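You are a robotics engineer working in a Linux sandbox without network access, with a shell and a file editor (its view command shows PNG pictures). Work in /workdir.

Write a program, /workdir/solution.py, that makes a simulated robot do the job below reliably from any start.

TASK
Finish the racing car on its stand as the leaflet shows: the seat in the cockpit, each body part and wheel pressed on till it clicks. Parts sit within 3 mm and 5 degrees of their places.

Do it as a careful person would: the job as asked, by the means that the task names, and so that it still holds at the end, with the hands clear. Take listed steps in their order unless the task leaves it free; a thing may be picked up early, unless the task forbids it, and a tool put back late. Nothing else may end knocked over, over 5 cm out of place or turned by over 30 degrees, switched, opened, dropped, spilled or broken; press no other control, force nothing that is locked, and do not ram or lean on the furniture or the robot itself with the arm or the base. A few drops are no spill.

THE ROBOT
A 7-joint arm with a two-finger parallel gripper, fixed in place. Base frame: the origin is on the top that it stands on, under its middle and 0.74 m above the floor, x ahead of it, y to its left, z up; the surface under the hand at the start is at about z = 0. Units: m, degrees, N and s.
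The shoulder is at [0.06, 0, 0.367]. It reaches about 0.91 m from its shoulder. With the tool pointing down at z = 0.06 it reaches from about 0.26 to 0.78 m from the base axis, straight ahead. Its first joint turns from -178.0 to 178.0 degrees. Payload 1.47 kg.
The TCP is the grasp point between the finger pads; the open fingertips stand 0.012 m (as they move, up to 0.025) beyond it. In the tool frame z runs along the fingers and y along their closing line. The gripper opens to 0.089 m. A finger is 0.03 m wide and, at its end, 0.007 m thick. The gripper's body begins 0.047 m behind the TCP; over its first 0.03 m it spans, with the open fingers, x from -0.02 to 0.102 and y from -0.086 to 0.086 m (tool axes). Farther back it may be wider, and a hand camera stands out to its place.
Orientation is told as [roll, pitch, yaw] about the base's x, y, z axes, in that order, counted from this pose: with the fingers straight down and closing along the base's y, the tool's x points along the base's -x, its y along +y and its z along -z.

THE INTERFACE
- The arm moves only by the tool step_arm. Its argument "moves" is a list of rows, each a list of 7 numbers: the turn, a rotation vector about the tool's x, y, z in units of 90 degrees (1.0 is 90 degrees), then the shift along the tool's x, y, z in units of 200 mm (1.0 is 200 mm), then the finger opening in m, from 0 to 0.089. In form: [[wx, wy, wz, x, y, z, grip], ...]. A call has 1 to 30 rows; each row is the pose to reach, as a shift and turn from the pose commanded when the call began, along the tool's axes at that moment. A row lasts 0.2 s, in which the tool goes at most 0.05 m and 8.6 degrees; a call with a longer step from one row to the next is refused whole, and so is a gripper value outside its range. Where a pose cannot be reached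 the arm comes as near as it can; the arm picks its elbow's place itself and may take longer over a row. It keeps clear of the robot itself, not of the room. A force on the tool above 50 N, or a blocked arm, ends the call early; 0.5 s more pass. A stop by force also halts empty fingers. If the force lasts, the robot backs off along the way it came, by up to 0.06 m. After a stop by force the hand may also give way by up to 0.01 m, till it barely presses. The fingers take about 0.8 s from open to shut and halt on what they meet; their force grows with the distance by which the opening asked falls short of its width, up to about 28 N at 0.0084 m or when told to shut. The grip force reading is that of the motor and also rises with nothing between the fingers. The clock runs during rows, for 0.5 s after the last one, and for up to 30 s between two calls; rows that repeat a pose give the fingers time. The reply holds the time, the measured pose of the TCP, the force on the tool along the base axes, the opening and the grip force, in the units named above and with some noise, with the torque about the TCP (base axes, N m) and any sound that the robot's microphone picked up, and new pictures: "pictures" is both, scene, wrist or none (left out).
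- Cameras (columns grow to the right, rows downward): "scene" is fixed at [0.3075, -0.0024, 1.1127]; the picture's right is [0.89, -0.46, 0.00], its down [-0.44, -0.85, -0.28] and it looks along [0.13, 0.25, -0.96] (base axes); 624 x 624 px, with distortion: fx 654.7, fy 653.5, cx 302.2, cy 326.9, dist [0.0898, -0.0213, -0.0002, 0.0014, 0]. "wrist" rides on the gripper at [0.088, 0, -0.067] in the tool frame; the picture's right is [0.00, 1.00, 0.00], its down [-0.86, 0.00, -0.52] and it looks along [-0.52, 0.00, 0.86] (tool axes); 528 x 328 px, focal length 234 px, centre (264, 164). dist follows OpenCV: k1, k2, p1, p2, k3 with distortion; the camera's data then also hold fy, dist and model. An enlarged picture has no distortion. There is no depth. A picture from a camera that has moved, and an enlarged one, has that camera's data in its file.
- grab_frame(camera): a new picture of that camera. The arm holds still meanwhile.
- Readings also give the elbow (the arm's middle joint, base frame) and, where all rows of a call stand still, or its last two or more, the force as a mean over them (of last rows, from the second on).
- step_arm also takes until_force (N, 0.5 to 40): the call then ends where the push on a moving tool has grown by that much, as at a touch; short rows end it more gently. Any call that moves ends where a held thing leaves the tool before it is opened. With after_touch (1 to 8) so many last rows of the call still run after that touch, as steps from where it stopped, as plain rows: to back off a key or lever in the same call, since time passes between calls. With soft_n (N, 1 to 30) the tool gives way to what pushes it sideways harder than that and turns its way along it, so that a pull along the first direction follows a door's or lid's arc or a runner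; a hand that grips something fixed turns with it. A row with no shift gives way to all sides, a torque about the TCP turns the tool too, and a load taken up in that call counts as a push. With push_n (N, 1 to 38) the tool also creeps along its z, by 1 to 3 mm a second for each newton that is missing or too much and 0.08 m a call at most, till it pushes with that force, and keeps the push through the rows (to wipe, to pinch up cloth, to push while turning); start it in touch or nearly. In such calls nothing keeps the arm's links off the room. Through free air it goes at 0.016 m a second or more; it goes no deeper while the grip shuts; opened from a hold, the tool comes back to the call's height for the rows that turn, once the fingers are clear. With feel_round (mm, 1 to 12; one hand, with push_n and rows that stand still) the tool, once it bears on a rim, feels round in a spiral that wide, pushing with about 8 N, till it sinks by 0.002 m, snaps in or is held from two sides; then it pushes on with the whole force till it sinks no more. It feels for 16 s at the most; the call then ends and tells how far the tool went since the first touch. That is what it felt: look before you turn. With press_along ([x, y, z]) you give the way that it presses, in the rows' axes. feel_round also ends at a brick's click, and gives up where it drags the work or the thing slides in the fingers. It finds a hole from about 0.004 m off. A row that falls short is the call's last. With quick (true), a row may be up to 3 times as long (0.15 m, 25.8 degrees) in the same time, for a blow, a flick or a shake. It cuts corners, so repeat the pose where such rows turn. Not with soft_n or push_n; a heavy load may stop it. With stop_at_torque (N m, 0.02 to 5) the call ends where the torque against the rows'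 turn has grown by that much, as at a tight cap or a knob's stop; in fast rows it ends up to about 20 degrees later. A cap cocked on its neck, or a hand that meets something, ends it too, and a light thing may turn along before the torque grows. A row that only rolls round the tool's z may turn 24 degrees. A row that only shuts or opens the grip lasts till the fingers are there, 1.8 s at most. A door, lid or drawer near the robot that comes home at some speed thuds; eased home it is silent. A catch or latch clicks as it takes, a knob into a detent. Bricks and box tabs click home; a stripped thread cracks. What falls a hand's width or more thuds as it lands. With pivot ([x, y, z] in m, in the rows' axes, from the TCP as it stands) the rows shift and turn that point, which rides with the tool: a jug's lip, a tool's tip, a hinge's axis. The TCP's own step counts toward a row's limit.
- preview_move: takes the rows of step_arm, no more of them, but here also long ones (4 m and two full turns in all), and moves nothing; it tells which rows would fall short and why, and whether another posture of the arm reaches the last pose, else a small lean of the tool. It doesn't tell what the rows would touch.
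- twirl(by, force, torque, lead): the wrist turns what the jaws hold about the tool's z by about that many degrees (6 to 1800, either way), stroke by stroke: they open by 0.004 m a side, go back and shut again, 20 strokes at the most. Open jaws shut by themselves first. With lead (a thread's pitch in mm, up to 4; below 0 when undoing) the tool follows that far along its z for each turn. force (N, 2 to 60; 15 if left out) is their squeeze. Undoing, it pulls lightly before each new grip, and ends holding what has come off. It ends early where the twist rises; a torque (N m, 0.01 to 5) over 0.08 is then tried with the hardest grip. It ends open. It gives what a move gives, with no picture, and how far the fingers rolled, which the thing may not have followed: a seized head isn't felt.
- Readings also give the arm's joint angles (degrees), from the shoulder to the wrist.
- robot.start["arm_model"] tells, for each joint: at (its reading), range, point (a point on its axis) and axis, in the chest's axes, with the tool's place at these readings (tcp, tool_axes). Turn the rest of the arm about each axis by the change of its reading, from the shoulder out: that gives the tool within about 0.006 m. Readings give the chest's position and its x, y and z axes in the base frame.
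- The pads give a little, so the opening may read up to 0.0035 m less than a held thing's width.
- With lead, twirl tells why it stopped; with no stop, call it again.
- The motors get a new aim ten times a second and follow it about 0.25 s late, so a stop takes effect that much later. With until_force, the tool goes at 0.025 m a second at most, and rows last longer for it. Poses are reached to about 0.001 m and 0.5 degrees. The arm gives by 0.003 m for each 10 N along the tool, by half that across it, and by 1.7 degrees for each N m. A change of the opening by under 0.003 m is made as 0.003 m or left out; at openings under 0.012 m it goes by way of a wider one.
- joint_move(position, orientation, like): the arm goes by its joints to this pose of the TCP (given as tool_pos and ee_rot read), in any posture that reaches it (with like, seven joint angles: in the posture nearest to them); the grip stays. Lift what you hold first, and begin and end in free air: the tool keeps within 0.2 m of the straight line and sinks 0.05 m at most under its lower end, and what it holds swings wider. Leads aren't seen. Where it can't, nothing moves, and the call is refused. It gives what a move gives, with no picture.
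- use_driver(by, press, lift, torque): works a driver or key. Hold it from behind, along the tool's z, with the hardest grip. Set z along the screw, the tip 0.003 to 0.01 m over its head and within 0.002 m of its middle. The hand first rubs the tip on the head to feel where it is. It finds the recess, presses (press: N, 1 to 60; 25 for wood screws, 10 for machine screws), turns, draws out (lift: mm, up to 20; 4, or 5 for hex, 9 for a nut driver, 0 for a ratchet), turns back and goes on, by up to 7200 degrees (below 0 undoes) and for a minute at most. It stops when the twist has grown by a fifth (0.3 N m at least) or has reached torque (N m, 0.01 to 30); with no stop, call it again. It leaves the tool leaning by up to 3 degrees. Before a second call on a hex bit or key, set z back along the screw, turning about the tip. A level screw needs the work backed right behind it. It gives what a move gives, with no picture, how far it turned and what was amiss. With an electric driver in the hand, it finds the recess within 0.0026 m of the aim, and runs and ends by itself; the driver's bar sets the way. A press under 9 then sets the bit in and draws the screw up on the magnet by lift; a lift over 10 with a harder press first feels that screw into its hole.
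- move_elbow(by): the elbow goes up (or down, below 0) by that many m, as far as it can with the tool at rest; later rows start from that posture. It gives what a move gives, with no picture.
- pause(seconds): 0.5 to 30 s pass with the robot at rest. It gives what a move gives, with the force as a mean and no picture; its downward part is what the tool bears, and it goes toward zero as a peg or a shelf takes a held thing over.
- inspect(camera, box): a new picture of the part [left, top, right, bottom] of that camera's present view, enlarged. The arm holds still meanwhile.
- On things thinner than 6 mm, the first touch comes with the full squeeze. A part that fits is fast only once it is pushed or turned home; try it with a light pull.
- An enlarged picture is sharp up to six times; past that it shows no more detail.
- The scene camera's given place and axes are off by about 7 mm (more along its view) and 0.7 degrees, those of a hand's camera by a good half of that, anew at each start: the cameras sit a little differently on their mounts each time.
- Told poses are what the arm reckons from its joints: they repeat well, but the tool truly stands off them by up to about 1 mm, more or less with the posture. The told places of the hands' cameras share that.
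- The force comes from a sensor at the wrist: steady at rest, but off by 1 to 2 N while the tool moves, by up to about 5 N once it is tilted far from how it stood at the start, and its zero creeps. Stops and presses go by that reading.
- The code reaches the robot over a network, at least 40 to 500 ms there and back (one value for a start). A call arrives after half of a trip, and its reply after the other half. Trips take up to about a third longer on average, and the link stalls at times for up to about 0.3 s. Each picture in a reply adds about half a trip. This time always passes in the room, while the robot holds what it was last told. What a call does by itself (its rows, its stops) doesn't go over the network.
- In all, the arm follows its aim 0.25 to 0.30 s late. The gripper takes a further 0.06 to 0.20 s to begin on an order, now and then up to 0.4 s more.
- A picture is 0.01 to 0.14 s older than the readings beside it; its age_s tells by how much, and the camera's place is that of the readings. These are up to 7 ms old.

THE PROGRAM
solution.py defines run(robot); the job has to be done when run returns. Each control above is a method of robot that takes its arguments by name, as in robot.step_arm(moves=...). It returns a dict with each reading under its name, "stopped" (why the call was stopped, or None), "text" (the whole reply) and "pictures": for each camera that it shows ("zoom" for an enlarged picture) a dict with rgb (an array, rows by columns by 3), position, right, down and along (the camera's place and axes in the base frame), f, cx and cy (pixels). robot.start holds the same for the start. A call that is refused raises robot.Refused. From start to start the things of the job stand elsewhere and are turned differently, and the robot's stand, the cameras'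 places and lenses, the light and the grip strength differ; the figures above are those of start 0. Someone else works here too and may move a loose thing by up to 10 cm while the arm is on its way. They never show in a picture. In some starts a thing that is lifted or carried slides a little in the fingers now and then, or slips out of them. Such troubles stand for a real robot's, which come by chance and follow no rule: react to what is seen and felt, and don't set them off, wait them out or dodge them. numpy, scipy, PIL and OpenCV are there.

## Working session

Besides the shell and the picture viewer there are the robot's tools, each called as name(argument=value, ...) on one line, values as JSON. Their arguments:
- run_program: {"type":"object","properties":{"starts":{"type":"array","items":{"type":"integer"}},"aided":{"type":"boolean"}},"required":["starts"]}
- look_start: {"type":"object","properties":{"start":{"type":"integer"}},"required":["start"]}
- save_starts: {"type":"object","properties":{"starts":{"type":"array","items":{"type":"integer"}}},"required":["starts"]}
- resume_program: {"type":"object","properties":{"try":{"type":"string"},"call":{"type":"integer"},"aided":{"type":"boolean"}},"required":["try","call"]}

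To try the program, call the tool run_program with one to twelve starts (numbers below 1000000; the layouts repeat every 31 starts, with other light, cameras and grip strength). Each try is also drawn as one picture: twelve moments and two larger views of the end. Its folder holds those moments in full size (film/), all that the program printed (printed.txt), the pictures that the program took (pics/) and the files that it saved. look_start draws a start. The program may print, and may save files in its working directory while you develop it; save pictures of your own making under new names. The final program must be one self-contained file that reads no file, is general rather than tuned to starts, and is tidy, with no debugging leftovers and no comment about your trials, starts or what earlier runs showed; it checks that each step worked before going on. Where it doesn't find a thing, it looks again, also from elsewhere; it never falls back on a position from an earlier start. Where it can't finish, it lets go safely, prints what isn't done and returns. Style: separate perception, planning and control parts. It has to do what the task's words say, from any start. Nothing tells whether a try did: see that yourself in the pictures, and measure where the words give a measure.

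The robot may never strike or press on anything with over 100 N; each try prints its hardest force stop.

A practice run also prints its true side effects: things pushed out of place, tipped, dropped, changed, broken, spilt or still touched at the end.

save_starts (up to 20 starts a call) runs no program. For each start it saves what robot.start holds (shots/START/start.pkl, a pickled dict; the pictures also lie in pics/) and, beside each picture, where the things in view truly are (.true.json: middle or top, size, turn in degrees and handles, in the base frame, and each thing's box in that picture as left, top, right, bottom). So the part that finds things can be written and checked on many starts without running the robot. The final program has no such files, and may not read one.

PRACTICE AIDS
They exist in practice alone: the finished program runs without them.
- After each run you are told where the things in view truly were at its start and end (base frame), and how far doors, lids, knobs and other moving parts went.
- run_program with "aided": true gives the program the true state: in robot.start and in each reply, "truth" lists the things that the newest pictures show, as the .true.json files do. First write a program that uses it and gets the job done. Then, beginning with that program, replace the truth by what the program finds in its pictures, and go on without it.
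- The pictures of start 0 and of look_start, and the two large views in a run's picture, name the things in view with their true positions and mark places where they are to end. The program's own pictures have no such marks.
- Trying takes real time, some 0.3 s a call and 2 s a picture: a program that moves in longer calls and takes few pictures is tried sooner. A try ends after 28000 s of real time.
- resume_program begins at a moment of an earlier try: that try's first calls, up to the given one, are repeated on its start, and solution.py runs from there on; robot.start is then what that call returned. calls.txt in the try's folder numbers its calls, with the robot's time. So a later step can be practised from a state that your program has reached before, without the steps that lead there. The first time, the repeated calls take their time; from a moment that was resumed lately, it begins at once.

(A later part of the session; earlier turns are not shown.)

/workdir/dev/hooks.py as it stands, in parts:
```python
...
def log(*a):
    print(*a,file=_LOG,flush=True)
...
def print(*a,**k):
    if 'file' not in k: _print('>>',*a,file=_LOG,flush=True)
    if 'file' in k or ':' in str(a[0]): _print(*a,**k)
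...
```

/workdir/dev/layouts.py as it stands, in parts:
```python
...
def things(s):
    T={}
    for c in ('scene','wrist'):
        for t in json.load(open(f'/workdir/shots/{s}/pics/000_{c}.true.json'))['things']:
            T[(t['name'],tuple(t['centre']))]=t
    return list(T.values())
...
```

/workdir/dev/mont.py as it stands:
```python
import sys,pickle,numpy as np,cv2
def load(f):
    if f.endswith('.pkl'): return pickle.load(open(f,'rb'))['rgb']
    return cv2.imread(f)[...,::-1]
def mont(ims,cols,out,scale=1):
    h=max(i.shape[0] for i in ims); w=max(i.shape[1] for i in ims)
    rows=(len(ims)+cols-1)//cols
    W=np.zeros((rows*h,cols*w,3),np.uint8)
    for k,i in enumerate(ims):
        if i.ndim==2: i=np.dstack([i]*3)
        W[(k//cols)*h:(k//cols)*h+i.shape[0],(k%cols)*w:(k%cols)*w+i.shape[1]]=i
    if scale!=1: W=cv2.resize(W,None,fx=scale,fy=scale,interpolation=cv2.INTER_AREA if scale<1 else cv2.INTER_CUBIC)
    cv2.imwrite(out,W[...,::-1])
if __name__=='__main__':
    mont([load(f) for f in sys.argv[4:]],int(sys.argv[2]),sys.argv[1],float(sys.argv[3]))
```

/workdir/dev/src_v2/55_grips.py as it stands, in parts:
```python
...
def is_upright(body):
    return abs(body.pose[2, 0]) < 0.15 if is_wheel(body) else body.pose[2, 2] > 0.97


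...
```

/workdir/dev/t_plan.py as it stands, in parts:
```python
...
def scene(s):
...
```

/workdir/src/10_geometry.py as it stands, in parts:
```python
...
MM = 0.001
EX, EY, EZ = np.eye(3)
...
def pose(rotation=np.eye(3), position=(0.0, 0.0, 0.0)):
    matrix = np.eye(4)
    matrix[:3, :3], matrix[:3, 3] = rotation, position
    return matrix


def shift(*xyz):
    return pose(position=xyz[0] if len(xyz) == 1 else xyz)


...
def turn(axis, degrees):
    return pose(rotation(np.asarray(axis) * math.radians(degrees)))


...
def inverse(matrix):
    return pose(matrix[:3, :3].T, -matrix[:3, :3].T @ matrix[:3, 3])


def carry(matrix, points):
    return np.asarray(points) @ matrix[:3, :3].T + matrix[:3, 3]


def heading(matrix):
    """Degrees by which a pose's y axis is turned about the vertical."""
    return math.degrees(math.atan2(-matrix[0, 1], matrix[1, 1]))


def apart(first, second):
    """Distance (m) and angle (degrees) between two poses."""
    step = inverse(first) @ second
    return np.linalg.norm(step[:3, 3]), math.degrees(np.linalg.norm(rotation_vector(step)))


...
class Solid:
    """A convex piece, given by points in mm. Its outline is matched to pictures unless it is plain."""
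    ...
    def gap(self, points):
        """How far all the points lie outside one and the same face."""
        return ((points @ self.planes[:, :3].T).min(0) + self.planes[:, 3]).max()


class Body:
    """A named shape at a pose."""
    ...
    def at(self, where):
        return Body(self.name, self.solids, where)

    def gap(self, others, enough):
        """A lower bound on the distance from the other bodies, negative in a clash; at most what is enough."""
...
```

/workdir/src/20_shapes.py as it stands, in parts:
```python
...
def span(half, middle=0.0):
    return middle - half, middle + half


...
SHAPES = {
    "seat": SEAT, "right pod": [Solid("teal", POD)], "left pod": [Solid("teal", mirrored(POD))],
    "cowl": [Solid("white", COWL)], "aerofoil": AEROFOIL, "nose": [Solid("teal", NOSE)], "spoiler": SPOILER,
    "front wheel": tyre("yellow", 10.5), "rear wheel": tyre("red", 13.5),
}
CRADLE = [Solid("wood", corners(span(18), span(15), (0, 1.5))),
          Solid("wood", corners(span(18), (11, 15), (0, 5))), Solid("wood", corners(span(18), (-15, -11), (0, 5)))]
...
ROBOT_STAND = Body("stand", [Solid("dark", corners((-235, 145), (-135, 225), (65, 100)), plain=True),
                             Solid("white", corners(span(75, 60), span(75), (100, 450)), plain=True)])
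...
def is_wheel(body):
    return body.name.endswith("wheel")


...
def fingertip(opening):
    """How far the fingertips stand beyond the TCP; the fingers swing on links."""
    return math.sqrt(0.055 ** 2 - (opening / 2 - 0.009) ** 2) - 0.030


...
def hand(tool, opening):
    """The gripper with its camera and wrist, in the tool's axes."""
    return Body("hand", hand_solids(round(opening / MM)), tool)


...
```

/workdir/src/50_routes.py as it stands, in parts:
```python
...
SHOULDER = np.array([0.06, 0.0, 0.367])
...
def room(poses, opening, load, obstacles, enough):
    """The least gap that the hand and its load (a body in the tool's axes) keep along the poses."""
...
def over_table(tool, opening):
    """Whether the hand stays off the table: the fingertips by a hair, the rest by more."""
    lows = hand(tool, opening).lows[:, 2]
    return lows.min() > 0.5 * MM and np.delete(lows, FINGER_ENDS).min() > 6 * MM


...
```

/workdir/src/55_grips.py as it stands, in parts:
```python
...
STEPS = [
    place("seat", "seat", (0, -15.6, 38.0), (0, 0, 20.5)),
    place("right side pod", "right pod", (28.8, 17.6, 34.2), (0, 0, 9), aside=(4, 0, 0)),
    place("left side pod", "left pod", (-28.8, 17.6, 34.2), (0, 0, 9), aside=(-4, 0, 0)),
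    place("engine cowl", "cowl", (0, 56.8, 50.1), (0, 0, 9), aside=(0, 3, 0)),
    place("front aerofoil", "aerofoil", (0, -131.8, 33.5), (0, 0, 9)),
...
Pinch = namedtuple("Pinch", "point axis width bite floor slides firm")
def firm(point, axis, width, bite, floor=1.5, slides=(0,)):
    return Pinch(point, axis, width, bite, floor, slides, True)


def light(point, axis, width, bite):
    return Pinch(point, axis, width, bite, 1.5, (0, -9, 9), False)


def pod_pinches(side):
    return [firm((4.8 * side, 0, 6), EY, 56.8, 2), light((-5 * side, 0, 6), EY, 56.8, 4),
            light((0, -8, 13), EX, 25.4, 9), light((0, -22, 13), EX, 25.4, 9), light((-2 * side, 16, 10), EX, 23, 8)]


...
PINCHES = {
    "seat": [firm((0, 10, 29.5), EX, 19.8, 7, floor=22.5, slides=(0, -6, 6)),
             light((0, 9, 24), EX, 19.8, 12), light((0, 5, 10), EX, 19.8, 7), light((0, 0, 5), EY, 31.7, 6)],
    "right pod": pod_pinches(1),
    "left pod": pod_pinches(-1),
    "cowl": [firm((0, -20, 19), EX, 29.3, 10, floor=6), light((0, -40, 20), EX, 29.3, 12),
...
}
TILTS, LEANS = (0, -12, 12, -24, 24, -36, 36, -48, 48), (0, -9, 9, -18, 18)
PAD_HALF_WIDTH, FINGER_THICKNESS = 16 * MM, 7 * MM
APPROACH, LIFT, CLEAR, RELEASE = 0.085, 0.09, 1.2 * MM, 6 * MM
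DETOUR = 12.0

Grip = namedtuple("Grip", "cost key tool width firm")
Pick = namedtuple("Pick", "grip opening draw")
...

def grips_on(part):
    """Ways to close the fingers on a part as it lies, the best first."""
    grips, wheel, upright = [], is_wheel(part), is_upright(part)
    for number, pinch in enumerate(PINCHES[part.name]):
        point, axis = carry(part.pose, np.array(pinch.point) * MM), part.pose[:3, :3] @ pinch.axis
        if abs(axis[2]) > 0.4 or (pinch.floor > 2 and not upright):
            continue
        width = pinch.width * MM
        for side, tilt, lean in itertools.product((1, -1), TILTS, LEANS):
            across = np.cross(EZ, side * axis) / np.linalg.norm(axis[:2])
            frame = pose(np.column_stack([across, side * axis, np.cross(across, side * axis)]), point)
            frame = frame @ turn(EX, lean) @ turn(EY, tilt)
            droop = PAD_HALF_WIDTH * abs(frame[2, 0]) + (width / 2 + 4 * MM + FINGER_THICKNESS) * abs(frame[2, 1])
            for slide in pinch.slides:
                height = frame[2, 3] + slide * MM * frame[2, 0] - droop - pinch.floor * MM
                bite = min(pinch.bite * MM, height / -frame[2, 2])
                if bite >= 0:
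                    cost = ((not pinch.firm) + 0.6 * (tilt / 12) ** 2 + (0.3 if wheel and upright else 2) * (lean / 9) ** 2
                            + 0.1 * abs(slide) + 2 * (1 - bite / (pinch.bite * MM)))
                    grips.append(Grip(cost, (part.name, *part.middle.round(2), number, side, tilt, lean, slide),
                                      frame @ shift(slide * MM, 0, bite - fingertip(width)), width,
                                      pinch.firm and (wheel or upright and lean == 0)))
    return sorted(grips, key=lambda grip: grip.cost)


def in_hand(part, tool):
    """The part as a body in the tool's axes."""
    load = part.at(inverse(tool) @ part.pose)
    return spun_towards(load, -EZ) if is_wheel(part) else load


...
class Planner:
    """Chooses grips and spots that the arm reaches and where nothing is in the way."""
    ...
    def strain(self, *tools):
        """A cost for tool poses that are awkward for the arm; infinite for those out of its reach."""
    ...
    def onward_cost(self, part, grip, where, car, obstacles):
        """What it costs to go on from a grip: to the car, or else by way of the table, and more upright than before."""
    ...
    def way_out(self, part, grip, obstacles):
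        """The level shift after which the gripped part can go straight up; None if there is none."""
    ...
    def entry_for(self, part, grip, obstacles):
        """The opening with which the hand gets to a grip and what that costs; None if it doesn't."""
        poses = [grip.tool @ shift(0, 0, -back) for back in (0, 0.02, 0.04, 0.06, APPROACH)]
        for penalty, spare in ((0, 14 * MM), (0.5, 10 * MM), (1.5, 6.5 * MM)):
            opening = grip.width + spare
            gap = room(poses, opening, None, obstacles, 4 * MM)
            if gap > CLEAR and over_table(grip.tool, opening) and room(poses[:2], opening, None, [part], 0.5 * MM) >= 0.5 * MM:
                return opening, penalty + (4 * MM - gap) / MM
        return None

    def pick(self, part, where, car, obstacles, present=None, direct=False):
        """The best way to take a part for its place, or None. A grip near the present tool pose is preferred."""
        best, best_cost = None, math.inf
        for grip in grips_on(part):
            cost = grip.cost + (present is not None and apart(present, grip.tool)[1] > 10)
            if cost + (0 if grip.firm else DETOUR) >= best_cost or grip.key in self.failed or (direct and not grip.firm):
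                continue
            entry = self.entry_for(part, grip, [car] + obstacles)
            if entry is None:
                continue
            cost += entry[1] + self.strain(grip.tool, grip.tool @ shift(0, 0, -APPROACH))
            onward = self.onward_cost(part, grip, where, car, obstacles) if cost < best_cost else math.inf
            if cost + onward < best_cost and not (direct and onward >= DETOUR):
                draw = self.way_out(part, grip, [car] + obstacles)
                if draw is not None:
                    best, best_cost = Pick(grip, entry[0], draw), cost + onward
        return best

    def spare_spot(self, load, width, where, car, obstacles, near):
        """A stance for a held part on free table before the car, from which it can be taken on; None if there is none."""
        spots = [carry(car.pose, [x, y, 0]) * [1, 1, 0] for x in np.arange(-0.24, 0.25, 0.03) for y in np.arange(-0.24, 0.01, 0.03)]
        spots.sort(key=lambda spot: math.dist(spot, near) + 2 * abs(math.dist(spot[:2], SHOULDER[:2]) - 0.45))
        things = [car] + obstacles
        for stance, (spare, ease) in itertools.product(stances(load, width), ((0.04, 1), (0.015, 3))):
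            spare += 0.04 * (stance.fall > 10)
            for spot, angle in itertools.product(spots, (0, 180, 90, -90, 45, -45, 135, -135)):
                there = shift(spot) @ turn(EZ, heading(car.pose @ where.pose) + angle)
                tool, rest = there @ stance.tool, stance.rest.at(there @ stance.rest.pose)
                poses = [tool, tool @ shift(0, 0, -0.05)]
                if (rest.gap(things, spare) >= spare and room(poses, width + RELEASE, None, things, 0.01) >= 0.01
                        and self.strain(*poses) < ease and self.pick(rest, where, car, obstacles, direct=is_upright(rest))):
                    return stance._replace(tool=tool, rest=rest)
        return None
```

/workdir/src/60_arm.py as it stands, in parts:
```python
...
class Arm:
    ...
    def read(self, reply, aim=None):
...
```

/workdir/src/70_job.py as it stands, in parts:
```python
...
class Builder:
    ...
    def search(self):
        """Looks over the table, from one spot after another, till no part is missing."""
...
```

```bash
cd /workdir; cat > dev/sum.sh <<'E'
#!/bin/bash
# compact per-run summary
for d in "$@"; do echo "#### $d"; python3 - "$d" <<'P'
import sys,re
L=open(sys.argv[1]+'/log.txt').read().split('\n')
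cur=[]; out=[]
for l in L:
    if l.startswith('>>'): cur.append('!'+l[3:].split(':')[-1])
    elif 'heard' in l: cur.append('h'+l.split('heard:')[1].split('/')[0].strip()[:12]+'@'+(re.search(r"until_force': ([\d]+)",l) or [0,'-'])[1])
    elif l.startswith('  feel'): cur.append('f'+l.split()[1])
    elif l.startswith('  set down'): cur.append('SD')
    elif l.startswith('  swing'): cur.append('sw')
    elif l.startswith('  searched'): cur.append('S'+l.split('missing')[1].strip().replace('[]',''))
    elif 'flipped True' in l: cur.append('FLIP')
    elif l.startswith('  on car'):
        v=[float(x) for x in re.findall(r'-?\d+\.\d*',l)]
        cur.append(('ok' if 'True' in l else 'BAD')+(f'{sum(x*x for x in v[:3])**.5:.1f}/{sum(x*x for x in v[3:])**.5:.1f}' if v else ''))
    elif l.startswith('=='):
        w=l[3:].split(' call ')[0]; out.append(''.join(x[0] for x in w.split()[:-1])+('' if w.endswith('True') else ' FAILED')+'['+' '.join(cur)+']'); cur=[]
print(' '.join(out),' '.join(cur))
P
done
E
dev/sum.sh runs/021_*; grep -n "facing" runs/021_start6/log.txt | head -40; awk '/== nose cone/,/== tail spoiler/' runs/021_start6/log.txt | cut -c1-260
```

```text
#### runs/021_start4
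s[sw sw FLIP S f2 ok0.7/1.3] rsp[hsnap@26 ok0.7/0.7] lsp[hsnap@26 ok0.6/0.7] ec[sw SD hsnap@26 ok2.6/1.2] fa[sw f2 hsnap@26 ok0.7/0.7] nc[hsnap@26 ok0.5/0.8] ts[f2 hsnap@26 ok0.6/0.3] rfw[f2 hsnap@26 ok0.2/0.1] lfw[hsnap@26 ok0.1/0.2] rrw[hsnap@26 ok0.4/0.2] lrw[hsnap@26 ok0.3/0.2] ! the car is finished
#### runs/021_start6
s[sw sw S SD f2 ok1.4/1.5] rsp[f2 hsnap@26 ok1.1/0.3] lsp[sw hsnap@26 ok1.5/1.1] ec[hsnap@26 ok0.3/1.8] fa[hsnap@26 ok0.6/0.7] nc[sw hsnap@26 ok0.8/0.5] ts[! it slipped out of the fingers S sw SD hsnap@26 ok0.6/0.3] rfw[sw FLIP sw hsnap@26 ok0.7/0.1] lfw[f2 hsnap@26 ok0.5/0.2] rrw[f2 hsnap@26 ok0.6/0.1] lrw[sw FLIP f2 hsnap@26 ok0.9/0.1] ! the car is finished
13:   facing eye 0.25 gold 0.05 flipped False
15:   facing eye -0.37 gold 0.00 flipped False
18:   facing eye -0.38 gold 0.00 flipped False
25:   facing eye 0.03 gold 0.00 flipped False
224:   facing eye 0.65 gold 0.00 flipped True
230:   facing eye 0.48 gold 1.00 flipped False
234:   facing eye 0.60 gold 0.95 flipped False
252:   facing eye -0.44 gold 0.00 flipped False
256:   facing eye -0.54 gold 0.00 flipped False
278:   facing eye 0.48 gold 0.99 flipped False
282:   facing eye 0.58 gold 0.98 flipped False
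305:   facing eye -0.45 gold 1.00 flipped True
309:   facing eye 0.59 gold 0.98 flipped False
== nose cone True call 208 t 301.6
  pick spoiler ((0, 1, 12, 0, 0), 0.0705, [0.0, 0.0, 0.0], True)
  travel -> [ 30.12   0.51   0.12 182.2   -0.46 -11.99] j [38.0, 23.0, -7.0, 131.0, 5.0, 15.0, -1.0] call 211
   fit#56 refine spoiler sup 0.70 moved [-0.53  0.89 -0.12 -0.06  0.06 -0.07]
  refine spoiler [517.07 265.48  -0.12  -0.1    0.04 -62.15]
  pick spoiler ((0, 1, 12, 0, 0), 0.0705, [0.0, 0.0, 0.0], True)
   fit#57 refine spoiler sup 0.74 moved [ 0.33  0.22  0.08 -0.06  0.09 -0.02]
  refine spoiler [517.37 265.68  -0.03  -0.2    0.09 -62.16]
   fit#58 load_in spoiler sup 0.81 moved [ 2.03  0.79 -0.03  0.03  0.   -0.62]
   call 223 step_arm {} stopped in row 11: the held thing left the tool | force: [-0.1, 0.1, 0.4] / gripper_width: 0.0007
  ! follow it slipped out of the fingers
  ! travel it slipped out of the fingers
>> tail spoiler: it slipped out of the fingers
  travel -> [ 48.3    0.44   0.42 180.     0.   -27.  ] j [33.0, -28.0, 13.0, 138.0, 11.0, 43.0, -8.0] call 228
   rec#59 [0.45, 0.373, 0.015] ('spoiler', [0.4465, 0.3722, -0.0], -27.5, np.float64(1.0))
  searched; missing []
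  pick spoiler ((3, 1, 0, 0, 0), 0.0407, [0.0, 0.0, 0.0], False)
  travel -> [41.23  0.55  0.13 68.72 -0.01  0.03] j [33.0, 31.0, 9.0, 110.0, -7.0, 40.0, -107.0] call 233
   fit#60 refine spoiler sup 0.82 moved [ 0.24  1.06  0.16 -0.02 -0.02 -0.05]
  refine spoiler [446.72 373.21   0.14  -0.05  -0.03 -27.53]
  pick spoiler ((3, 1, 0, 0, 0), 0.0407, [0.0, 0.0, 0.0], False)
   fit#61 refine spoiler sup 0.82 moved [-0.78 -0.1  -0.08  0.03  0.02  0.01]
  refine spoiler [445.93 373.13   0.06  -0.03  -0.01 -27.53]
   fit#62 load_in spoiler sup 0.73 moved [ 0.32  0.26 -0.02  0.02 -0.01 -0.  ]
  swing True [29.0, 32.0, -1.0, 124.0, 2.0, 24.0, 116.0]
  travel -> [ 27.43   0.48   0.06 297.21  -0.14   0.01] j [29.0, 32.0, -1.0, 124.0, 2.0, 24.0, 116.0] call 246
   call 247 step_arm {'until_force': 3.5} stopped in row 17: FORCE | force: [0.1, 0.1, 1.1] / gripper_width: 0.0269
  push 3.5 True [489.7 223.6  44.9]
  set down
  pick spoiler ((0, -1, 0, 0, 0), 0.0705, [0.0, 0.0, 0.0], True)
  travel -> [ 24.36   0.47   0.12 204.36   0.     0.  ] j [16.0, 21.0, 8.0, 128.0, -6.0, 31.0, 29.0] call 252
   fit#63 refine spoiler sup 0.82 moved [-0.73  0.85  0.01 -0.   -0.02  0.  ]
  refine spoiler [489.75 195.71   0.01  -0.02  -0.02  90.  ]
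  pick spoiler ((0, -1, 0, 0, 0), 0.0705, [0.0, 0.0, 0.0], True)
   fit#64 refine spoiler sup 0.82 moved [-0.04 -0.14  0.12 -0.03 -0.09 -0.19]
  refine spoiler [489.74 195.56   0.13  -0.12  -0.06  89.82]
   fit#65 load_in spoiler sup 0.82 moved [ 1.07 -0.37  0.03 -0.02 -0.07 -0.28]
  travel -> [ 55.     0.54   0.12 325.2   -0.07   0.03] j [57.0, 31.0, -2.0, 112.0, 2.0, 37.0, 144.0] call 263
   fit#66 load_in spoiler sup 0.70 moved [-0.02  0.03  0.13  0.07  0.06 -0.04]
   fit#67 load_in spoiler sup 0.71 moved [-0.01  0.1   0.11  0.05  0.05 -0.02]
   fit#0 car_seen_in car sup 0.89 moved [-0.42  0.29  0.11  0.01 -0.01  0.01]
   call 268 step_arm {'until_force': 6.0} stopped in row 14: FORCE | force: [-0.1, -0.2, 1.0] / gripper_width: 0.0569
  push 6.0 True [370.1 442.7  87.2]
   call 269 step_arm {'until_force': 26.0} stopped in row 14: FORCE | force: [-0.4, -0.5, 0.0] / gripper_width: 0.0569 / heard: snap
  push 26.0 True [370.5 442.6  85.9]
   fit#0 car_seen_in car sup 0.96 moved [-0.6   0.39  0.11  0.01 -0.01  0.02]
   fit#68 part_on_car spoiler sup 0.68 moved [ 0.1  -0.6  -0.06 -0.26 -0.19 -0.02]
  on car True [-0.49 -0.3   0.07 -0.26 -0.2  -0.  ]
== tail spoiler True call 273 t 393.2
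```

View /workdir/runs/021_start6/film.png

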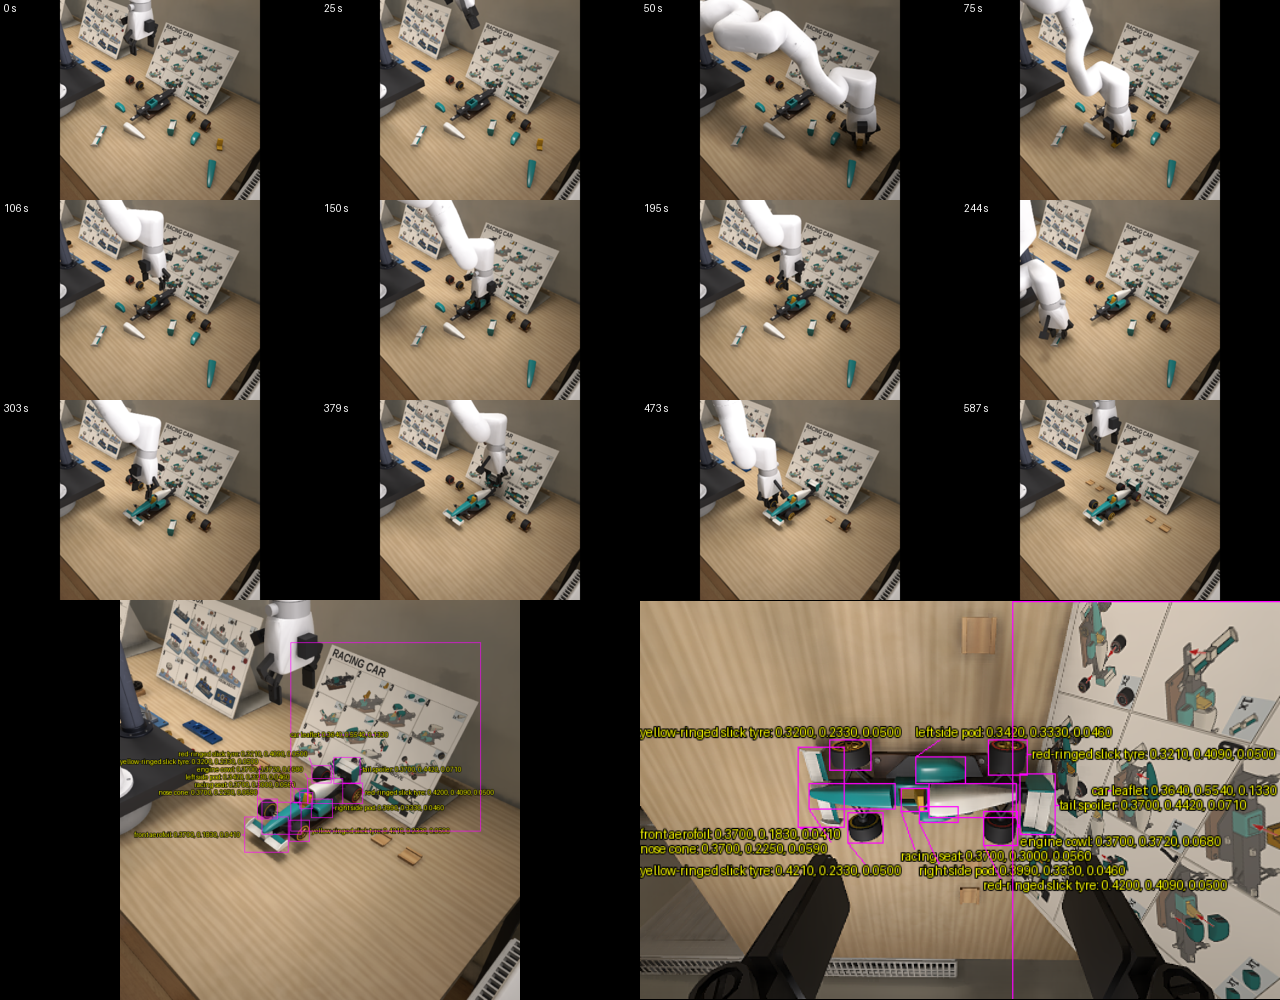

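```bash
cd /workdir/dev; cat t_plan.py; ls; time python3 t_plan.py 13 16 19
```

```text
from lib import *
from layouts import things
def scene(s):
    T=things(s); ty=[t for t in T if 'tyre' in t['name']]; c=np.mean([t['centre'][:2] for t in ty],0); ref=shift(*c,0)@turn(EZ,ty[0]['yaw'])@shift(0,-0.06,0)
    loose=[]; leaf=Body('leaflet',LEAFLET,ref@shift(0,0.16,0))
    for t in T:
        P=shift(*t['centre'][:2],0.0225 if 'tyre' in t['name'] else 0)@turn(EZ,t['yaw'])
        if 'tyre' in t['name'] and (inverse(ref)@P)[0,3]<0: P=P@turn(EZ,180)
        if t['name'] in NAMES: loose.append(Body(NAMES[t['name']],SHAPES[NAMES[t['name']]],P))
        if t['name']=='car leaflet': leaf=Body('leaflet',LEAFLET,P@shift(0,-0.0965-0.006,0))
    return Body('chassis',CHASSIS,ref),leaf,loose
if __name__=='__main__':
  for s in map(int,sys.argv[1:]) if len(sys.argv)>1 else range(31):
    st=pickle.load(open(f'../shots/{s}/start.pkl','rb')); P=Planner(st); car,leaf,loose=scene(s); out=[]; cradles=[Body('cradle',CRADLE,shift(*b.middle[:2],0)@turn(EZ,heading(b.pose))) for b in loose if is_wheel(b)]; t0=time.time()
    for w in STEPS:
        c=[b for b in loose if b.name==w.part and (not is_wheel(b) or ((inverse(car.pose)@b.pose)[0,3]>0)==(w.pose[0,3]>0))]
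        if c:
            b=c[0]; loose.remove(b); obs=loose+[leaf,ROBOT_STAND]+cradles; k=P.pick(b,w,car,obs)
            if k is None: out.append(f'{w.title}: NONE')
            else:
                note=''
                if k.grip.key[4]!=0 or k.grip.key[6:]!=(0,0,0): note+=str(k.grip.key[4:]).replace(' ','')
                if k.draw.any(): note+=f' draw{np.linalg.norm(k.draw)*1000:.0f}'
                if P.onward_cost(b,k.grip,w,car,obs)>=DETOUR: note+=' stage' if P.spare_spot(in_hand(b,k.grip.tool),k.grip.width,w,car,obs,b.middle) is not None else ' NOSPOT'
                if note: out.append(f'{w.title.split()[-1] if "wheel" not in w.title else w.title}:{note}')
        car=Body('chassis',car.solids+[Solid(x.stuff,carry(w.pose,x.points)/MM,x.plain) for x in SHAPES[w.part]],car.pose)
    print(s,'; '.join(out),f'[{time.time()-t0:.1f}s]',flush=True)
base.py
build.sh
cal0.py
cal17.npy
cal25.npy
chassis.pkl
cowl.pkl
e1.py
e_common.py
exp_head.py
exp_survey.py
fit_chassis.py
fit_more.py
fit_parts.py
foil.pkl
hooks.py
layouts.py
lib.py
m2.py
mont.py
nose.pkl
overlay_scene.py
pod.pkl
rtyre.pkl
seat.pkl
spoiler.pkl
src_v1
src_v2
sum.sh
t_chassis.py
t_parts.py
t_plan.py
tints.py
ytyre.pkl
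13 pod:(2,1,0,0,0) stage; aerofoil:(1,1,0,9,0) stage; nose cone: NONE; spoiler:(0,-1,-12,0,0) [2.3s]
16 left side pod: NONE; cone:(0,-1,-12,0,0); spoiler:(0,-1,-12,0,0) [1.4s]
19 right side pod: NONE; aerofoil: draw15; cone:(0,-1,-24,0,0); spoiler:(0,1,12,0,0) [1.8s]
real	0m6.073s
user	0m6.087s
sys	0m0.074s
```

```bash
cd /workdir/dev; cat > t_why.py <<'E'
from t_plan import *
from collections import Counter
s=int(sys.argv[1]); title=sys.argv[2]
st=pickle.load(open(f'../shots/{s}/start.pkl','rb')); P=Planner(st); car,leaf,loose=scene(s)
cradles=[Body('cradle',CRADLE,shift(*b.middle[:2],0)@turn(EZ,heading(b.pose))) for b in loose if is_wheel(b)]
for w in STEPS:
    c=[b for b in loose if b.name==w.part and (not is_wheel(b) or ((inverse(car.pose)@b.pose)[0,3]>0)==(w.pose[0,3]>0))]
    if c:
        b=c[0]; loose.remove(b); obs=loose+[leaf,ROBOT_STAND]+cradles
        if w.title==title: break
    car=Body('chassis',car.solids+[Solid(x.stuff,carry(w.pose,x.points)/MM,x.plain) for x in SHAPES[w.part]],car.pose)
rel=inverse(car.pose)@b.pose
print('in car',rel[:3,3],heading(rel),'radius',math.dist(b.middle[:2],SHOULDER[:2]),[(o.name,round(b.gap([o],0.1),4)) for o in obs+[car] if b.gap([o],0.1)<0.05])
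C=Counter()
for g in grips_on(b):
    e=P.entry_for(b,g,[car]+obs)
    why='entry' if e is None else 'reach' if P.strain(g.tool,g.tool@shift(0,0,-APPROACH))==math.inf else 'wayout' if P.way_out(b,g,[car]+obs) is None else 'ok'
    C[g.key[4],why]+=1
print(sorted(C.items()))
im=np.full((700,700,3),255,np.uint8)
for o in [car,b]+obs:
    for pts in o.points:
        p=carry(inverse(car.pose),pts)[:,:2]-rel[:2,3]
        col=(0,0,255) if o is b else (0,0,0)
        cv2.polylines(im,[cv2.convexHull((p*[2500,-2500]+350).astype(np.int32))],True,col,1)
cv2.imwrite(f'../v/why{s}.png',im)
E
python3 t_why.py 13 "nose cone"; python3 t_why.py 16 "left side pod"; python3 t_why.py 19 "right side pod"; python3 mont.py ../v/a.png 3 0.6 ../v/why13.png ../v/why16.png ../v/why19.png
```

```text
in car [0.309 0.233 0.   ] 144.0 radius 0.7736888702896704 [('leaflet', np.float64(0.0175))]
[((0, 'entry'), 22), ((0, 'reach'), 4), ((1, 'entry'), 94), ((1, 'reach'), 32), ((2, 'entry'), 85), ((2, 'reach'), 5), ((3, 'entry'), 49), ((3, 'reach'), 33), ((4, 'entry'), 15), ((4, 'reach'), 19)]
in car [-0.033 -0.115  0.   ] -119.0 radius 0.35657415723149793 [('chassis', np.float64(0.015))]
[((0, 'entry'), 6), ((1, 'entry'), 22), ((2, 'entry'), 154), ((3, 'entry'), 154), ((4, 'entry'), 98)]
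in car [0.046 0.103 0.   ] 2.0 radius 0.582376031727912 [('spoiler', np.float64(0.017)), ('leaflet', np.float64(0.0226)), ('chassis', np.float64(0.0003))]
[((0, 'entry'), 6), ((1, 'entry'), 22), ((2, 'entry'), 154), ((3, 'entry'), 154), ((4, 'entry'), 97), ((4, 'wayout'), 1)]
```

View /workdir/v/a.png

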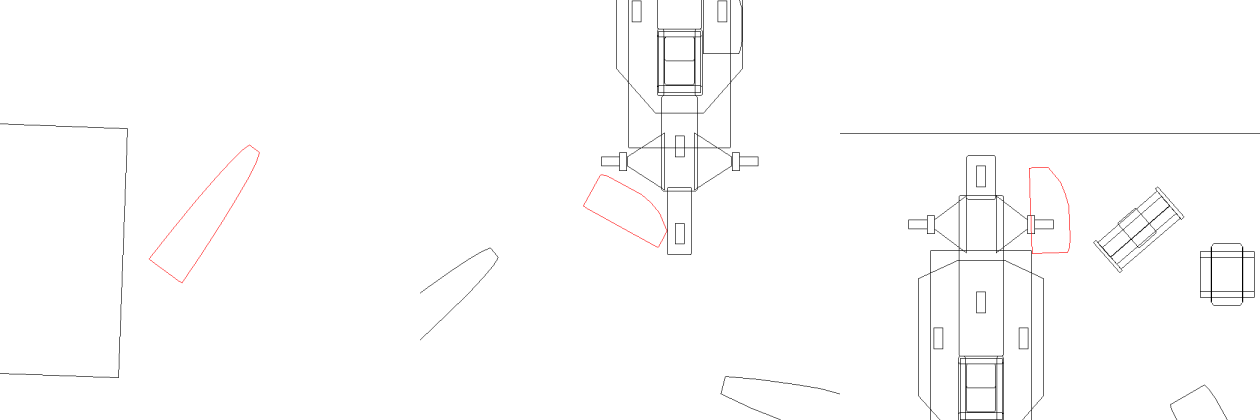

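```bash
cd /workdir/dev; cat > t_why2.py <<'E'
exec(open('t_why.py').read().split("C=Counter()")[0])
print('robot in car',carry(inverse(car.pose),SHOULDER))
import lib
W={'nose':lambda y:2*np.interp(y,[-50.3,-44.3,-34.2,-20.1,0,25.2,50.3],[4.3,6.1,7.85,9.5,11.1,12.5,13.6])}
if b.name=='nose': P_=[Pinch((0,y,min(10,np.interp(y,[-50,-34,0],[3,6,10]))),EX,W['nose'](min(y+10,50)),6,1.5,(0,),False) for y in range(-54,62,8)]
else:
    sd=1 if b.name.startswith('right') else -1
    P_=[Pinch((0,y,z),EX,25.4,6,1.5,(0,),False) for y,z in[(-38,13),(-34,13),(-30,13),(-26,13),(-18,13),(-8,13),(0,13),(8,13),(16,10),(22,8),(28,8)]]+[Pinch((x*sd,0,5),EY,56.8,3,1.5,(0,),False) for x in(-22,-16,-10,0,10)]
lib.PINCHES[b.name]=P_; lib.TILTS=(0,-12,12,-24,24,-36,36,-48,48,-60,60); lib.LEANS=(0,-9,9,-18,18,-27,27,-36,36)
C=Counter(); ok=[]
for g in grips_on(b):
    e=P.entry_for(b,g,[car]+obs)
    why='entry' if e is None else 'reach' if P.strain(g.tool,g.tool@shift(0,0,-APPROACH))==math.inf else 'wayout' if P.way_out(b,g,[car]+obs) is None else 'ok'
    C[why]+=1
    if why in('ok','wayout'): ok.append((why,P_[g.key[4]].point,g.key[5:8],round(g.cost,1),round(e[1],1)))
print(C); [print(o) for o in ok[:14]]
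E
python3 t_why2.py 13 "nose cone"; python3 t_why2.py 16 "left side pod"; python3 t_why2.py 19 "right side pod"
```

```text
in car [0.309 0.233 0.   ] 144.0 radius 0.7736888702896704 [('leaflet', np.float64(0.0175))]
robot in car [-0.278 -0.272  0.367]
Counter({'entry': 234, 'reach': 60})
in car [-0.033 -0.115  0.   ] -119.0 radius 0.35657415723149793 [('chassis', np.float64(0.015))]
robot in car [-0.36  -0.265  0.367]
Counter({'entry': 460, 'ok': 11, 'reach': 5})
('ok', (0, -38, 13), (1, 24, 0), np.float64(3.6), np.float64(2.4))
('ok', (0, -38, 13), (-1, -24, 0), np.float64(3.6), np.float64(2.4))
('ok', (0, -38, 13), (1, 24, -9), np.float64(6.9), np.float64(0.7))
('ok', (0, -38, 13), (-1, -24, 9), np.float64(6.9), np.float64(0.7))
('ok', (0, -34, 13), (1, 24, -9), np.float64(6.9), np.float64(2.3))
('ok', (0, -34, 13), (-1, -24, 9), np.float64(6.9), np.float64(2.3))
('ok', (0, -38, 13), (-1, -36, 0), np.float64(7.5), 0.0)
('ok', (0, -34, 13), (-1, -36, 0), np.float64(7.5), 0.0)
('ok', (0, -30, 13), (-1, -36, 0), np.float64(7.5), np.float64(2.5))
('ok', (0, -18, 13), (1, 0, 27), np.float64(20.7), np.float64(3.2))
('ok', (0, -8, 13), (1, 0, 27), np.float64(20.7), np.float64(3.2))
in car [0.046 0.103 0.   ] 2.0 radius 0.582376031727912 [('spoiler', np.float64(0.017)), ('leaflet', np.float64(0.0226)), ('chassis', np.float64(0.0003))]
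robot in car [-0.36  -0.315  0.367]
Counter({'entry': 474, 'wayout': 2})
('wayout', (10, 0, 5), (1, 0, 0), 1.0, np.float64(1.3))
('wayout', (10, 0, 5), (-1, 0, 0), 1.0, np.float64(1.3))
```

```bash
cd /workdir/dev; cat > t_why3.py <<'E'
exec(open('t_why.py').read().split("C=Counter()")[0])
import lib
W={'nose':lambda y:2*np.interp(y,[-50.3,-44.3,-34.2,-20.1,0,25.2,50.3],[4.3,6.1,7.85,9.5,11.1,12.5,13.6])}
P_=[Pinch((0,y,min(10,np.interp(y,[-50,-34,0],[3,6,10]))),EX,W['nose'](min(y+10,50)),6,1.5,(0,-7,7,-14,14),False) for y in range(-46,50,12)]
lib.PINCHES[b.name]=P_; lib.TILTS=(0,-12,12,-24,24,-36,36,-48,48,-60,60); lib.LEANS=(0,-9,9,-18,18,-27,27,-36,36)
ok=[]
print(inverse(car.pose)@leaf.pose)
for g in grips_on(b):
    if P.strain(g.tool,g.tool@shift(0,0,-APPROACH))==math.inf: continue
    poses=[g.tool@shift(0,0,-k) for k in(0,0.02,0.04,0.06,APPROACH)]
    gap=room(poses,g.width+6.5*MM,None,[car]+obs,0.02)
    ok.append((round(gap*1000,1),P_[g.key[4]].point,g.key[5:],round(g.cost,1),P.entry_for(b,g,[car]+obs),over_table(g.tool,g.width+6.5*MM)))
ok.sort(key=lambda o:-o[0]); print(len(ok)); [print(o) for o in ok[:14]]
E
python3 t_why3.py 13 "nose cone"; python3 - <<'E'
from lib import *
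from layouts import things
print([t for t in things(13) if 'leaf' in t['name']])
print([t for t in things(19) if 'leaf' in t['name']])
E
```

```text
in car [0.309 0.233 0.   ] 144.0 radius 0.7736888702896704 [('leaflet', np.float64(0.0175))]
[[ 0.999  0.035  0.     0.032]
 [-0.035  0.999  0.     0.135]
 [ 0.     0.     1.     0.   ]
 [ 0.     0.     0.     1.   ]]
253
(np.float64(-6.0), (0, 14, 10), (1, -24, -18, -14), np.float64(14.6), None, np.True_)
(np.float64(-6.0), (0, 14, 10), (-1, 24, 18, 14), np.float64(14.6), None, np.True_)
(np.float64(-12.8), (0, 26, 10), (1, -24, -18, -14), np.float64(14.7), None, np.True_)
(np.float64(-12.8), (0, 26, 10), (-1, 24, 18, 14), np.float64(14.7), None, np.True_)
(np.float64(-15.5), (0, -10, np.float64(8.823529411764707)), (-1, 24, 9, 7), np.float64(8.0), None, np.True_)
(np.float64(-16.2), (0, -34, np.float64(6.0)), (1, -36, -9, -14), np.float64(11.7), None, np.True_)
(np.float64(-16.2), (0, -34, np.float64(6.0)), (-1, 36, 9, 14), np.float64(11.7), None, np.True_)
(np.float64(-17.8), (0, 2, 10), (1, -24, -9, -14), np.float64(7.3), None, np.True_)
(np.float64(-17.8), (0, 2, 10), (-1, 24, 9, 14), np.float64(7.3), None, np.True_)
(np.float64(-19.1), (0, -10, np.float64(8.823529411764707)), (1, -24, -9, -7), np.float64(8.0), None, np.True_)
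(np.float64(-19.5), (0, 38, 10), (1, -24, -18, -14), np.float64(14.7), None, np.True_)
(np.float64(-19.5), (0, 38, 10), (-1, 24, 18, 14), np.float64(14.7), None, np.True_)
(np.float64(-19.6), (0, 2, 10), (1, -36, -18, -14), np.float64(17.6), None, np.True_)
(np.float64(-19.6), (0, 2, 10), (-1, 36, 18, 14), np.float64(17.6), None, np.True_)
[{'name': 'car leaflet', 'centre': [0.642, 0.139, 0.133], 'size': [0.42, 0.193, 0.265], 'yaw': -47.0, 'tilt': 0, 'foot_top_z': [0.0, 0.265], 'box': [149, 84, 412, 328]}]
[]
```

look_start(start=13)

```text
t: 0.0
tool_pos: [0.4351, 0.1844, 0.3427]
ee_rot: [0.1, 0.0, 0.0]
force: [0.0, 0.0, 0.0]
moment: [0.0, 0.0, 0.0]
gripper_width: 0.0888
finger_force: 0.1
joint angles: [68.9, -13.7, -39.6, 125.4, -9.5, 65.5, -145.9]
elbow: [0.0799, -0.0401, 0.661]
chest position: [0.0002, -0.0002, 0.367]
chest axes: [[1.0, 0.0, 0.0], [0.0, 1.0, 0.0], [0.0, 0.0, 1.0]]
pictures: runs/022_start13/pics/000_scene.png, runs/022_start13/pics/000_wrist.png
```

```bash
cd /workdir/dev; python3 mont.py ../v/a.png 2 1.0 ../runs/022_start13/pics/000_scene.png ../runs/022_start13/pics/000_wrist.png
```

```text
(no output)
```

View /workdir/v/a.png

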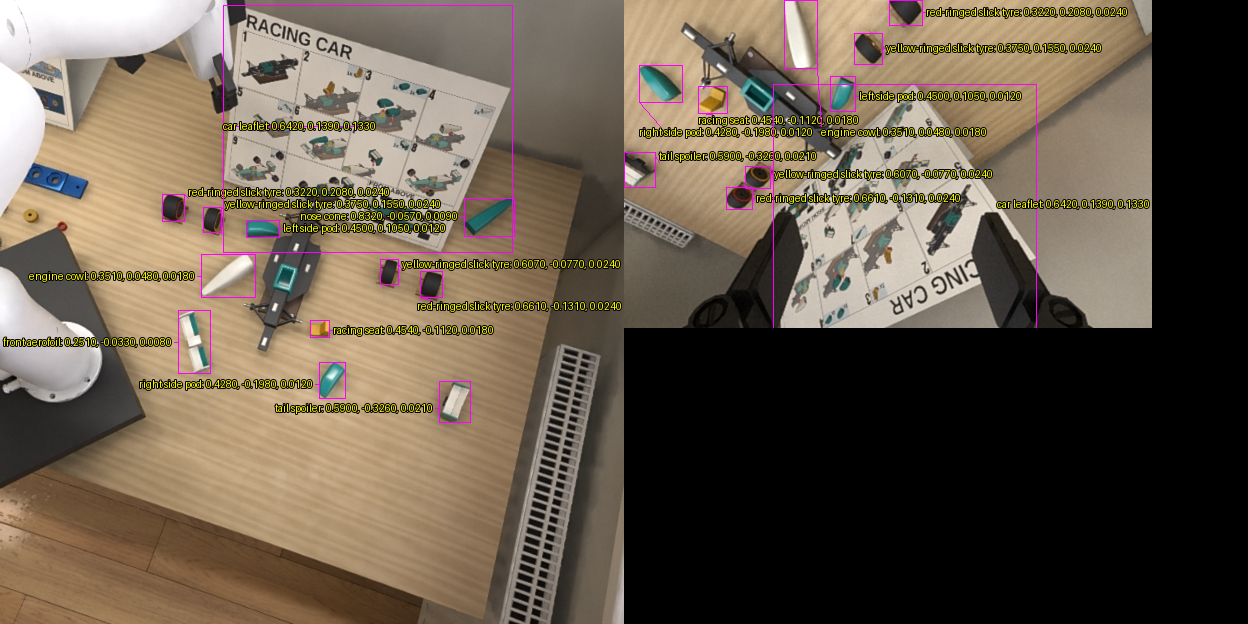

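```bash
cd /workdir; cp -r src dev/src_v3; python3 - <<'E'
p='src/55_grips.py'; s=open(p).read()
s=s.replace('''    return Pinch(point, axis, width, bite, 1.5, (0, -9, 9), False)''','''    return Pinch(point, axis, width, bite, 1.5, (0, -9, 9, -14, 14), False)''')
s=s.replace('''    return [firm((4.8 * side, 0, 6), EY, 56.8, 2), light((-5 * side, 0, 6), EY, 56.8, 4),
            light((0, -8, 13), EX, 25.4, 9), light((0, -22, 13), EX, 25.4, 9), light((-2 * side, 16, 10), EX, 23, 8)]''',
'''    return [firm((4.8 * side, 0, 6), EY, 56.8, 2), light((-5 * side, 0, 6), EY, 56.8, 4),
            light((0, -8, 13), EX, 25.4, 9), light((0, -24, 13), EX, 25.4, 9), light((-2 * side, 16, 10), EX, 23, 8)]''')
s=s.replace('''TILTS, LEANS = (0, -12, 12, -24, 24, -36, 36, -48, 48), (0, -9, 9, -18, 18)''','''TILTS, LEANS, SKEWS = (0, -12, 12, -24, 24, -36, 36, -48, 48), (0, -9, 9, -18, 18), (-20, 20, -40, 40)''')
s=s.replace('''Grip = namedtuple("Grip", "cost key tool width firm")''','''# The fingers have to straddle the span. Where they are set askew, the part swivels into line as they shut.
Grip = namedtuple("Grip", "cost key tool span width swivel firm")''')
a=s.index('def grips_on(part):'); b=s.index('def in_hand(')
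s=s[:a]+'''def grips_on(part, skews):
    """Ways to close the fingers on a part as it lies, the best first."""
    grips, wheel, upright = [], is_wheel(part), is_upright(part)
    for (number, pinch), skew in itertools.product(enumerate(PINCHES[part.name]), skews):
        point = carry(part.pose, np.array(pinch.point) * MM)
        swivel = shift(point) @ turn(EZ, skew) @ shift(-point)
        axis, width = (swivel @ part.pose)[:3, :3] @ pinch.axis, pinch.width * MM
        straddle = (width + 2 * PAD_HALF_WIDTH * abs(swivel[0, 1])) / swivel[0, 0]
        if abs(axis[2]) > 0.4 or (pinch.floor > 2 and not upright) or (skew and (pinch.firm or straddle > 0.08)):
            continue
        for side, tilt, lean in itertools.product((1, -1), TILTS, LEANS):
            across = np.cross(EZ, side * axis) / np.linalg.norm(axis[:2])
            frame = pose(np.column_stack([across, side * axis, np.cross(across, side * axis)]), point)
            frame = frame @ turn(EX, lean) @ turn(EY, tilt)
            droop = PAD_HALF_WIDTH * abs(frame[2, 0]) + (straddle / 2 + 4 * MM + FINGER_THICKNESS) * abs(frame[2, 1])
            for slide in pinch.slides:
                height = frame[2, 3] + slide * MM * frame[2, 0] - droop - pinch.floor * MM
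                bite = min(pinch.bite * MM, height / -frame[2, 2])
                if bite >= 0:
                    cost = ((not pinch.firm) + 0.6 * (tilt / 12) ** 2 + (0.3 if wheel and upright else 2) * (lean / 9) ** 2
                            + (slide / 9) ** 2 + (skew / 20) ** 2 + 2 * (1 - bite / (pinch.bite * MM)))
                    grips.append(Grip(cost, (part.name, *part.middle.round(2), number, side, tilt, lean, slide, skew),
                                      frame @ shift(slide * MM, 0, bite - fingertip(width)), straddle, width, swivel,
                                      pinch.firm and (wheel or upright and lean == 0)))
    return sorted(grips, key=lambda grip: grip.cost)


'''+s[b:]
s=s.replace("opening = grip.width + spare","opening = grip.span + spare")
a=s.index('    def pick(self'); b=s.index('    def spare_spot(')
s=s[:a]+'''    def best_of(self, grips, part, where, car, obstacles, present=None, detour=math.inf):
        """The cheapest of these ways to take a part for its place, or None. One near the present pose is preferred."""
        best, best_cost, things = None, math.inf, [car] + obstacles
        for grip in grips:
            cost = grip.cost + (present is not None and apart(present, grip.tool)[1] > 10)
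            if cost + (0 if grip.firm else DETOUR) >= best_cost or grip.key in self.failed:
                continue
            entry = self.entry_for(part, grip, things)
            if entry is None:
                continue
            cost += entry[1] + self.strain(grip.tool, grip.tool @ shift(0, 0, -APPROACH))
            gripped = part.at(grip.swivel @ part.pose)
            onward = self.onward_cost(gripped, grip, where, car, obstacles) if cost < best_cost else math.inf
            if cost + onward < best_cost and onward < detour and gripped.gap(things, 0) >= part.gap(things, 0):
                draw = self.way_out(gripped, grip, things)
                if draw is not None:
                    best, best_cost = Pick(grip, entry[0], draw), cost + onward
        return best

    def pick(self, part, where, car, obstacles, present=None):
        """The best way to take a part for its place, with the fingers askew only if nothing else will do; or None."""
        return (self.best_of(grips_on(part, [0]), part, where, car, obstacles, present)
                or self.best_of(grips_on(part, SKEWS), part, where, car, obstacles, present))

    def leads_on(self, part, where, car, obstacles):
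        """Whether a part that lay so could be taken: straight to the car if it is upright."""
        upright = is_upright(part)
        grips = [grip for grip in grips_on(part, [0]) if grip.firm or not upright]
        return self.best_of(grips, part, where, car, obstacles, detour=DETOUR if upright else math.inf) is not None

    def blocker(self, part, where, car, obstacles):
        """The loose part without which this one could be taken, or None."""
        near = [other for other in obstacles if other.name in SHAPES and part.gap([other], 0.05) < 0.05]
        for other in sorted(near, key=lambda other: part.gap([other], 0.05)):
            if self.pick(part, where, car, [body for body in obstacles if body is not other]):
                return other
        return None

'''+s[b:]
s=s.replace("self.pick(rest, where, car, obstacles, direct=is_upright(rest))","self.leads_on(rest, where, car, obstacles)")
open(p,'w').write(s)
p='dev/t_plan.py'; s=open(p).read()
s=s.replace("if k is None: out.append(f'{w.title}: NONE')","if k is None: o=P.blocker(b,w,car,obs); out.append(f'{w.title}: '+(f'BLOCKER {o.name} {P.pick(o,[q for q in STEPS if q.part==o.name][0],car,[q for q in obs if q is not o]+[b]) is not None}' if o else 'NONE'))")
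s=s.replace("k.grip.key[6:]!=(0,0,0)","k.grip.key[6:]!=(0,0,0,0)").replace("if P.onward_cost(b,","b=b.at(k.grip.swivel@b.pose)\n                if P.onward_cost(b,")
open(p,'w').write(s)
E
cd dev; python3 t_plan.py 13 16 19
```

```text
13 pod:(2,1,0,0,0,0) stage; aerofoil:(1,1,0,9,0,0) stage; nose cone: NONE; spoiler:(0,-1,-12,0,0,0) [7.5s]
16 pod:(1,1,0,0,-14,-20) draw5 stage; cone:(0,-1,-12,0,0,0); spoiler:(0,-1,-12,0,0,0) [2.6s]
19 right side pod: BLOCKER spoiler True; aerofoil: draw15; cone:(0,-1,-24,0,0,0); spoiler:(0,1,12,0,0,0); right rear wheel:(0,-1,0,0,-3,0) [6.7s]
```

```bash
cd /workdir/dev; cat > t_why3.py <<'E'
exec(open('t_why.py').read().split("C=Counter()")[0])
import lib
ok=[]
lib.PINCHES['nose']+=[light((0,-4,10),EX,24,7),light((0,-24,8),EX,21,6),light((0,24,10),EX,26,7)]
for g in grips_on(b,(0,-20,20,-30,30,-40,40,-50,50)):
    if P.strain(g.tool,g.tool@shift(0,0,-APPROACH))==math.inf: continue
    poses=[g.tool@shift(0,0,-k) for k in(0,0.02,0.04,0.06,APPROACH)]
    gaps=np.array([[Body('x',[q],t).gap([leaf],0.02) for q in hand(t,g.span+6.5*MM).solids] for t in poses]).min(0)
    ok.append((round(gaps.min()*1000,1),int(gaps.argmin()),PINCHES['nose'][g.key[4]].point,g.key[5:],round(g.cost,1),round(g.span*1000),P.entry_for(b,g,[car]+obs),over_table(g.tool,g.span+6.5*MM)))
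ok.sort(key=lambda o:-o[0]); print(len(ok)); [print(o) for o in ok[:24:2]]
E
python3 t_why3.py 13 "nose cone"
```

```text
in car [0.309 0.233 0.   ] 144.0 radius 0.7736888702896704 [('leaflet', np.float64(0.0175))]
1310
(np.float64(-0.2), 2, (0, -14, 9), (1, -36, -9, -14, 20), np.float64(13.1), 35, None, np.True_)
(np.float64(-3.3), 2, (0, -24, 8), (1, -48, -9, -14, 20), np.float64(17.7), 34, None, np.False_)
(np.float64(-3.8), 6, (0, 10, 11.5), (-1, 24, 18, 14, 0), np.float64(15.3), 25, None, np.True_)
(np.float64(-4.9), 2, (0, -24, 8), (1, -48, 0, -9, 30), np.float64(15.2), 43, None, np.False_)
(np.float64(-5.5), 2, (0, -4, 10), (1, -48, -9, -14, 30), np.float64(18.5), 46, None, np.False_)
(np.float64(-5.7), 2, (0, -24, 8), (1, -48, 0, -14, 30), 15.3, 43, None, np.False_)
(np.float64(-6.3), 2, (0, -4, 10), (1, -36, -9, -14, 20), np.float64(12.9), 37, None, np.True_)
(np.float64(-6.9), 6, (0, 10, 11.5), (1, -24, -18, -9, 0), np.float64(14.4), 25, None, np.True_)
(np.float64(-8.1), 2, (0, -14, 9), (1, -48, -9, -14, 20), np.float64(17.3), 35, None, np.False_)
(np.float64(-9.9), 2, (0, -14, 9), (1, -36, 0, -14, 30), 11.1, 44, None, np.True_)
(np.float64(-10.3), 2, (0, -14, 9), (1, -36, 0, -9, 30), np.float64(10.5), 44, None, np.True_)
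(np.float64(-10.5), 2, (0, -14, 9), (1, -48, 0, -14, 30), 15.3, 44, None, np.False_)
```

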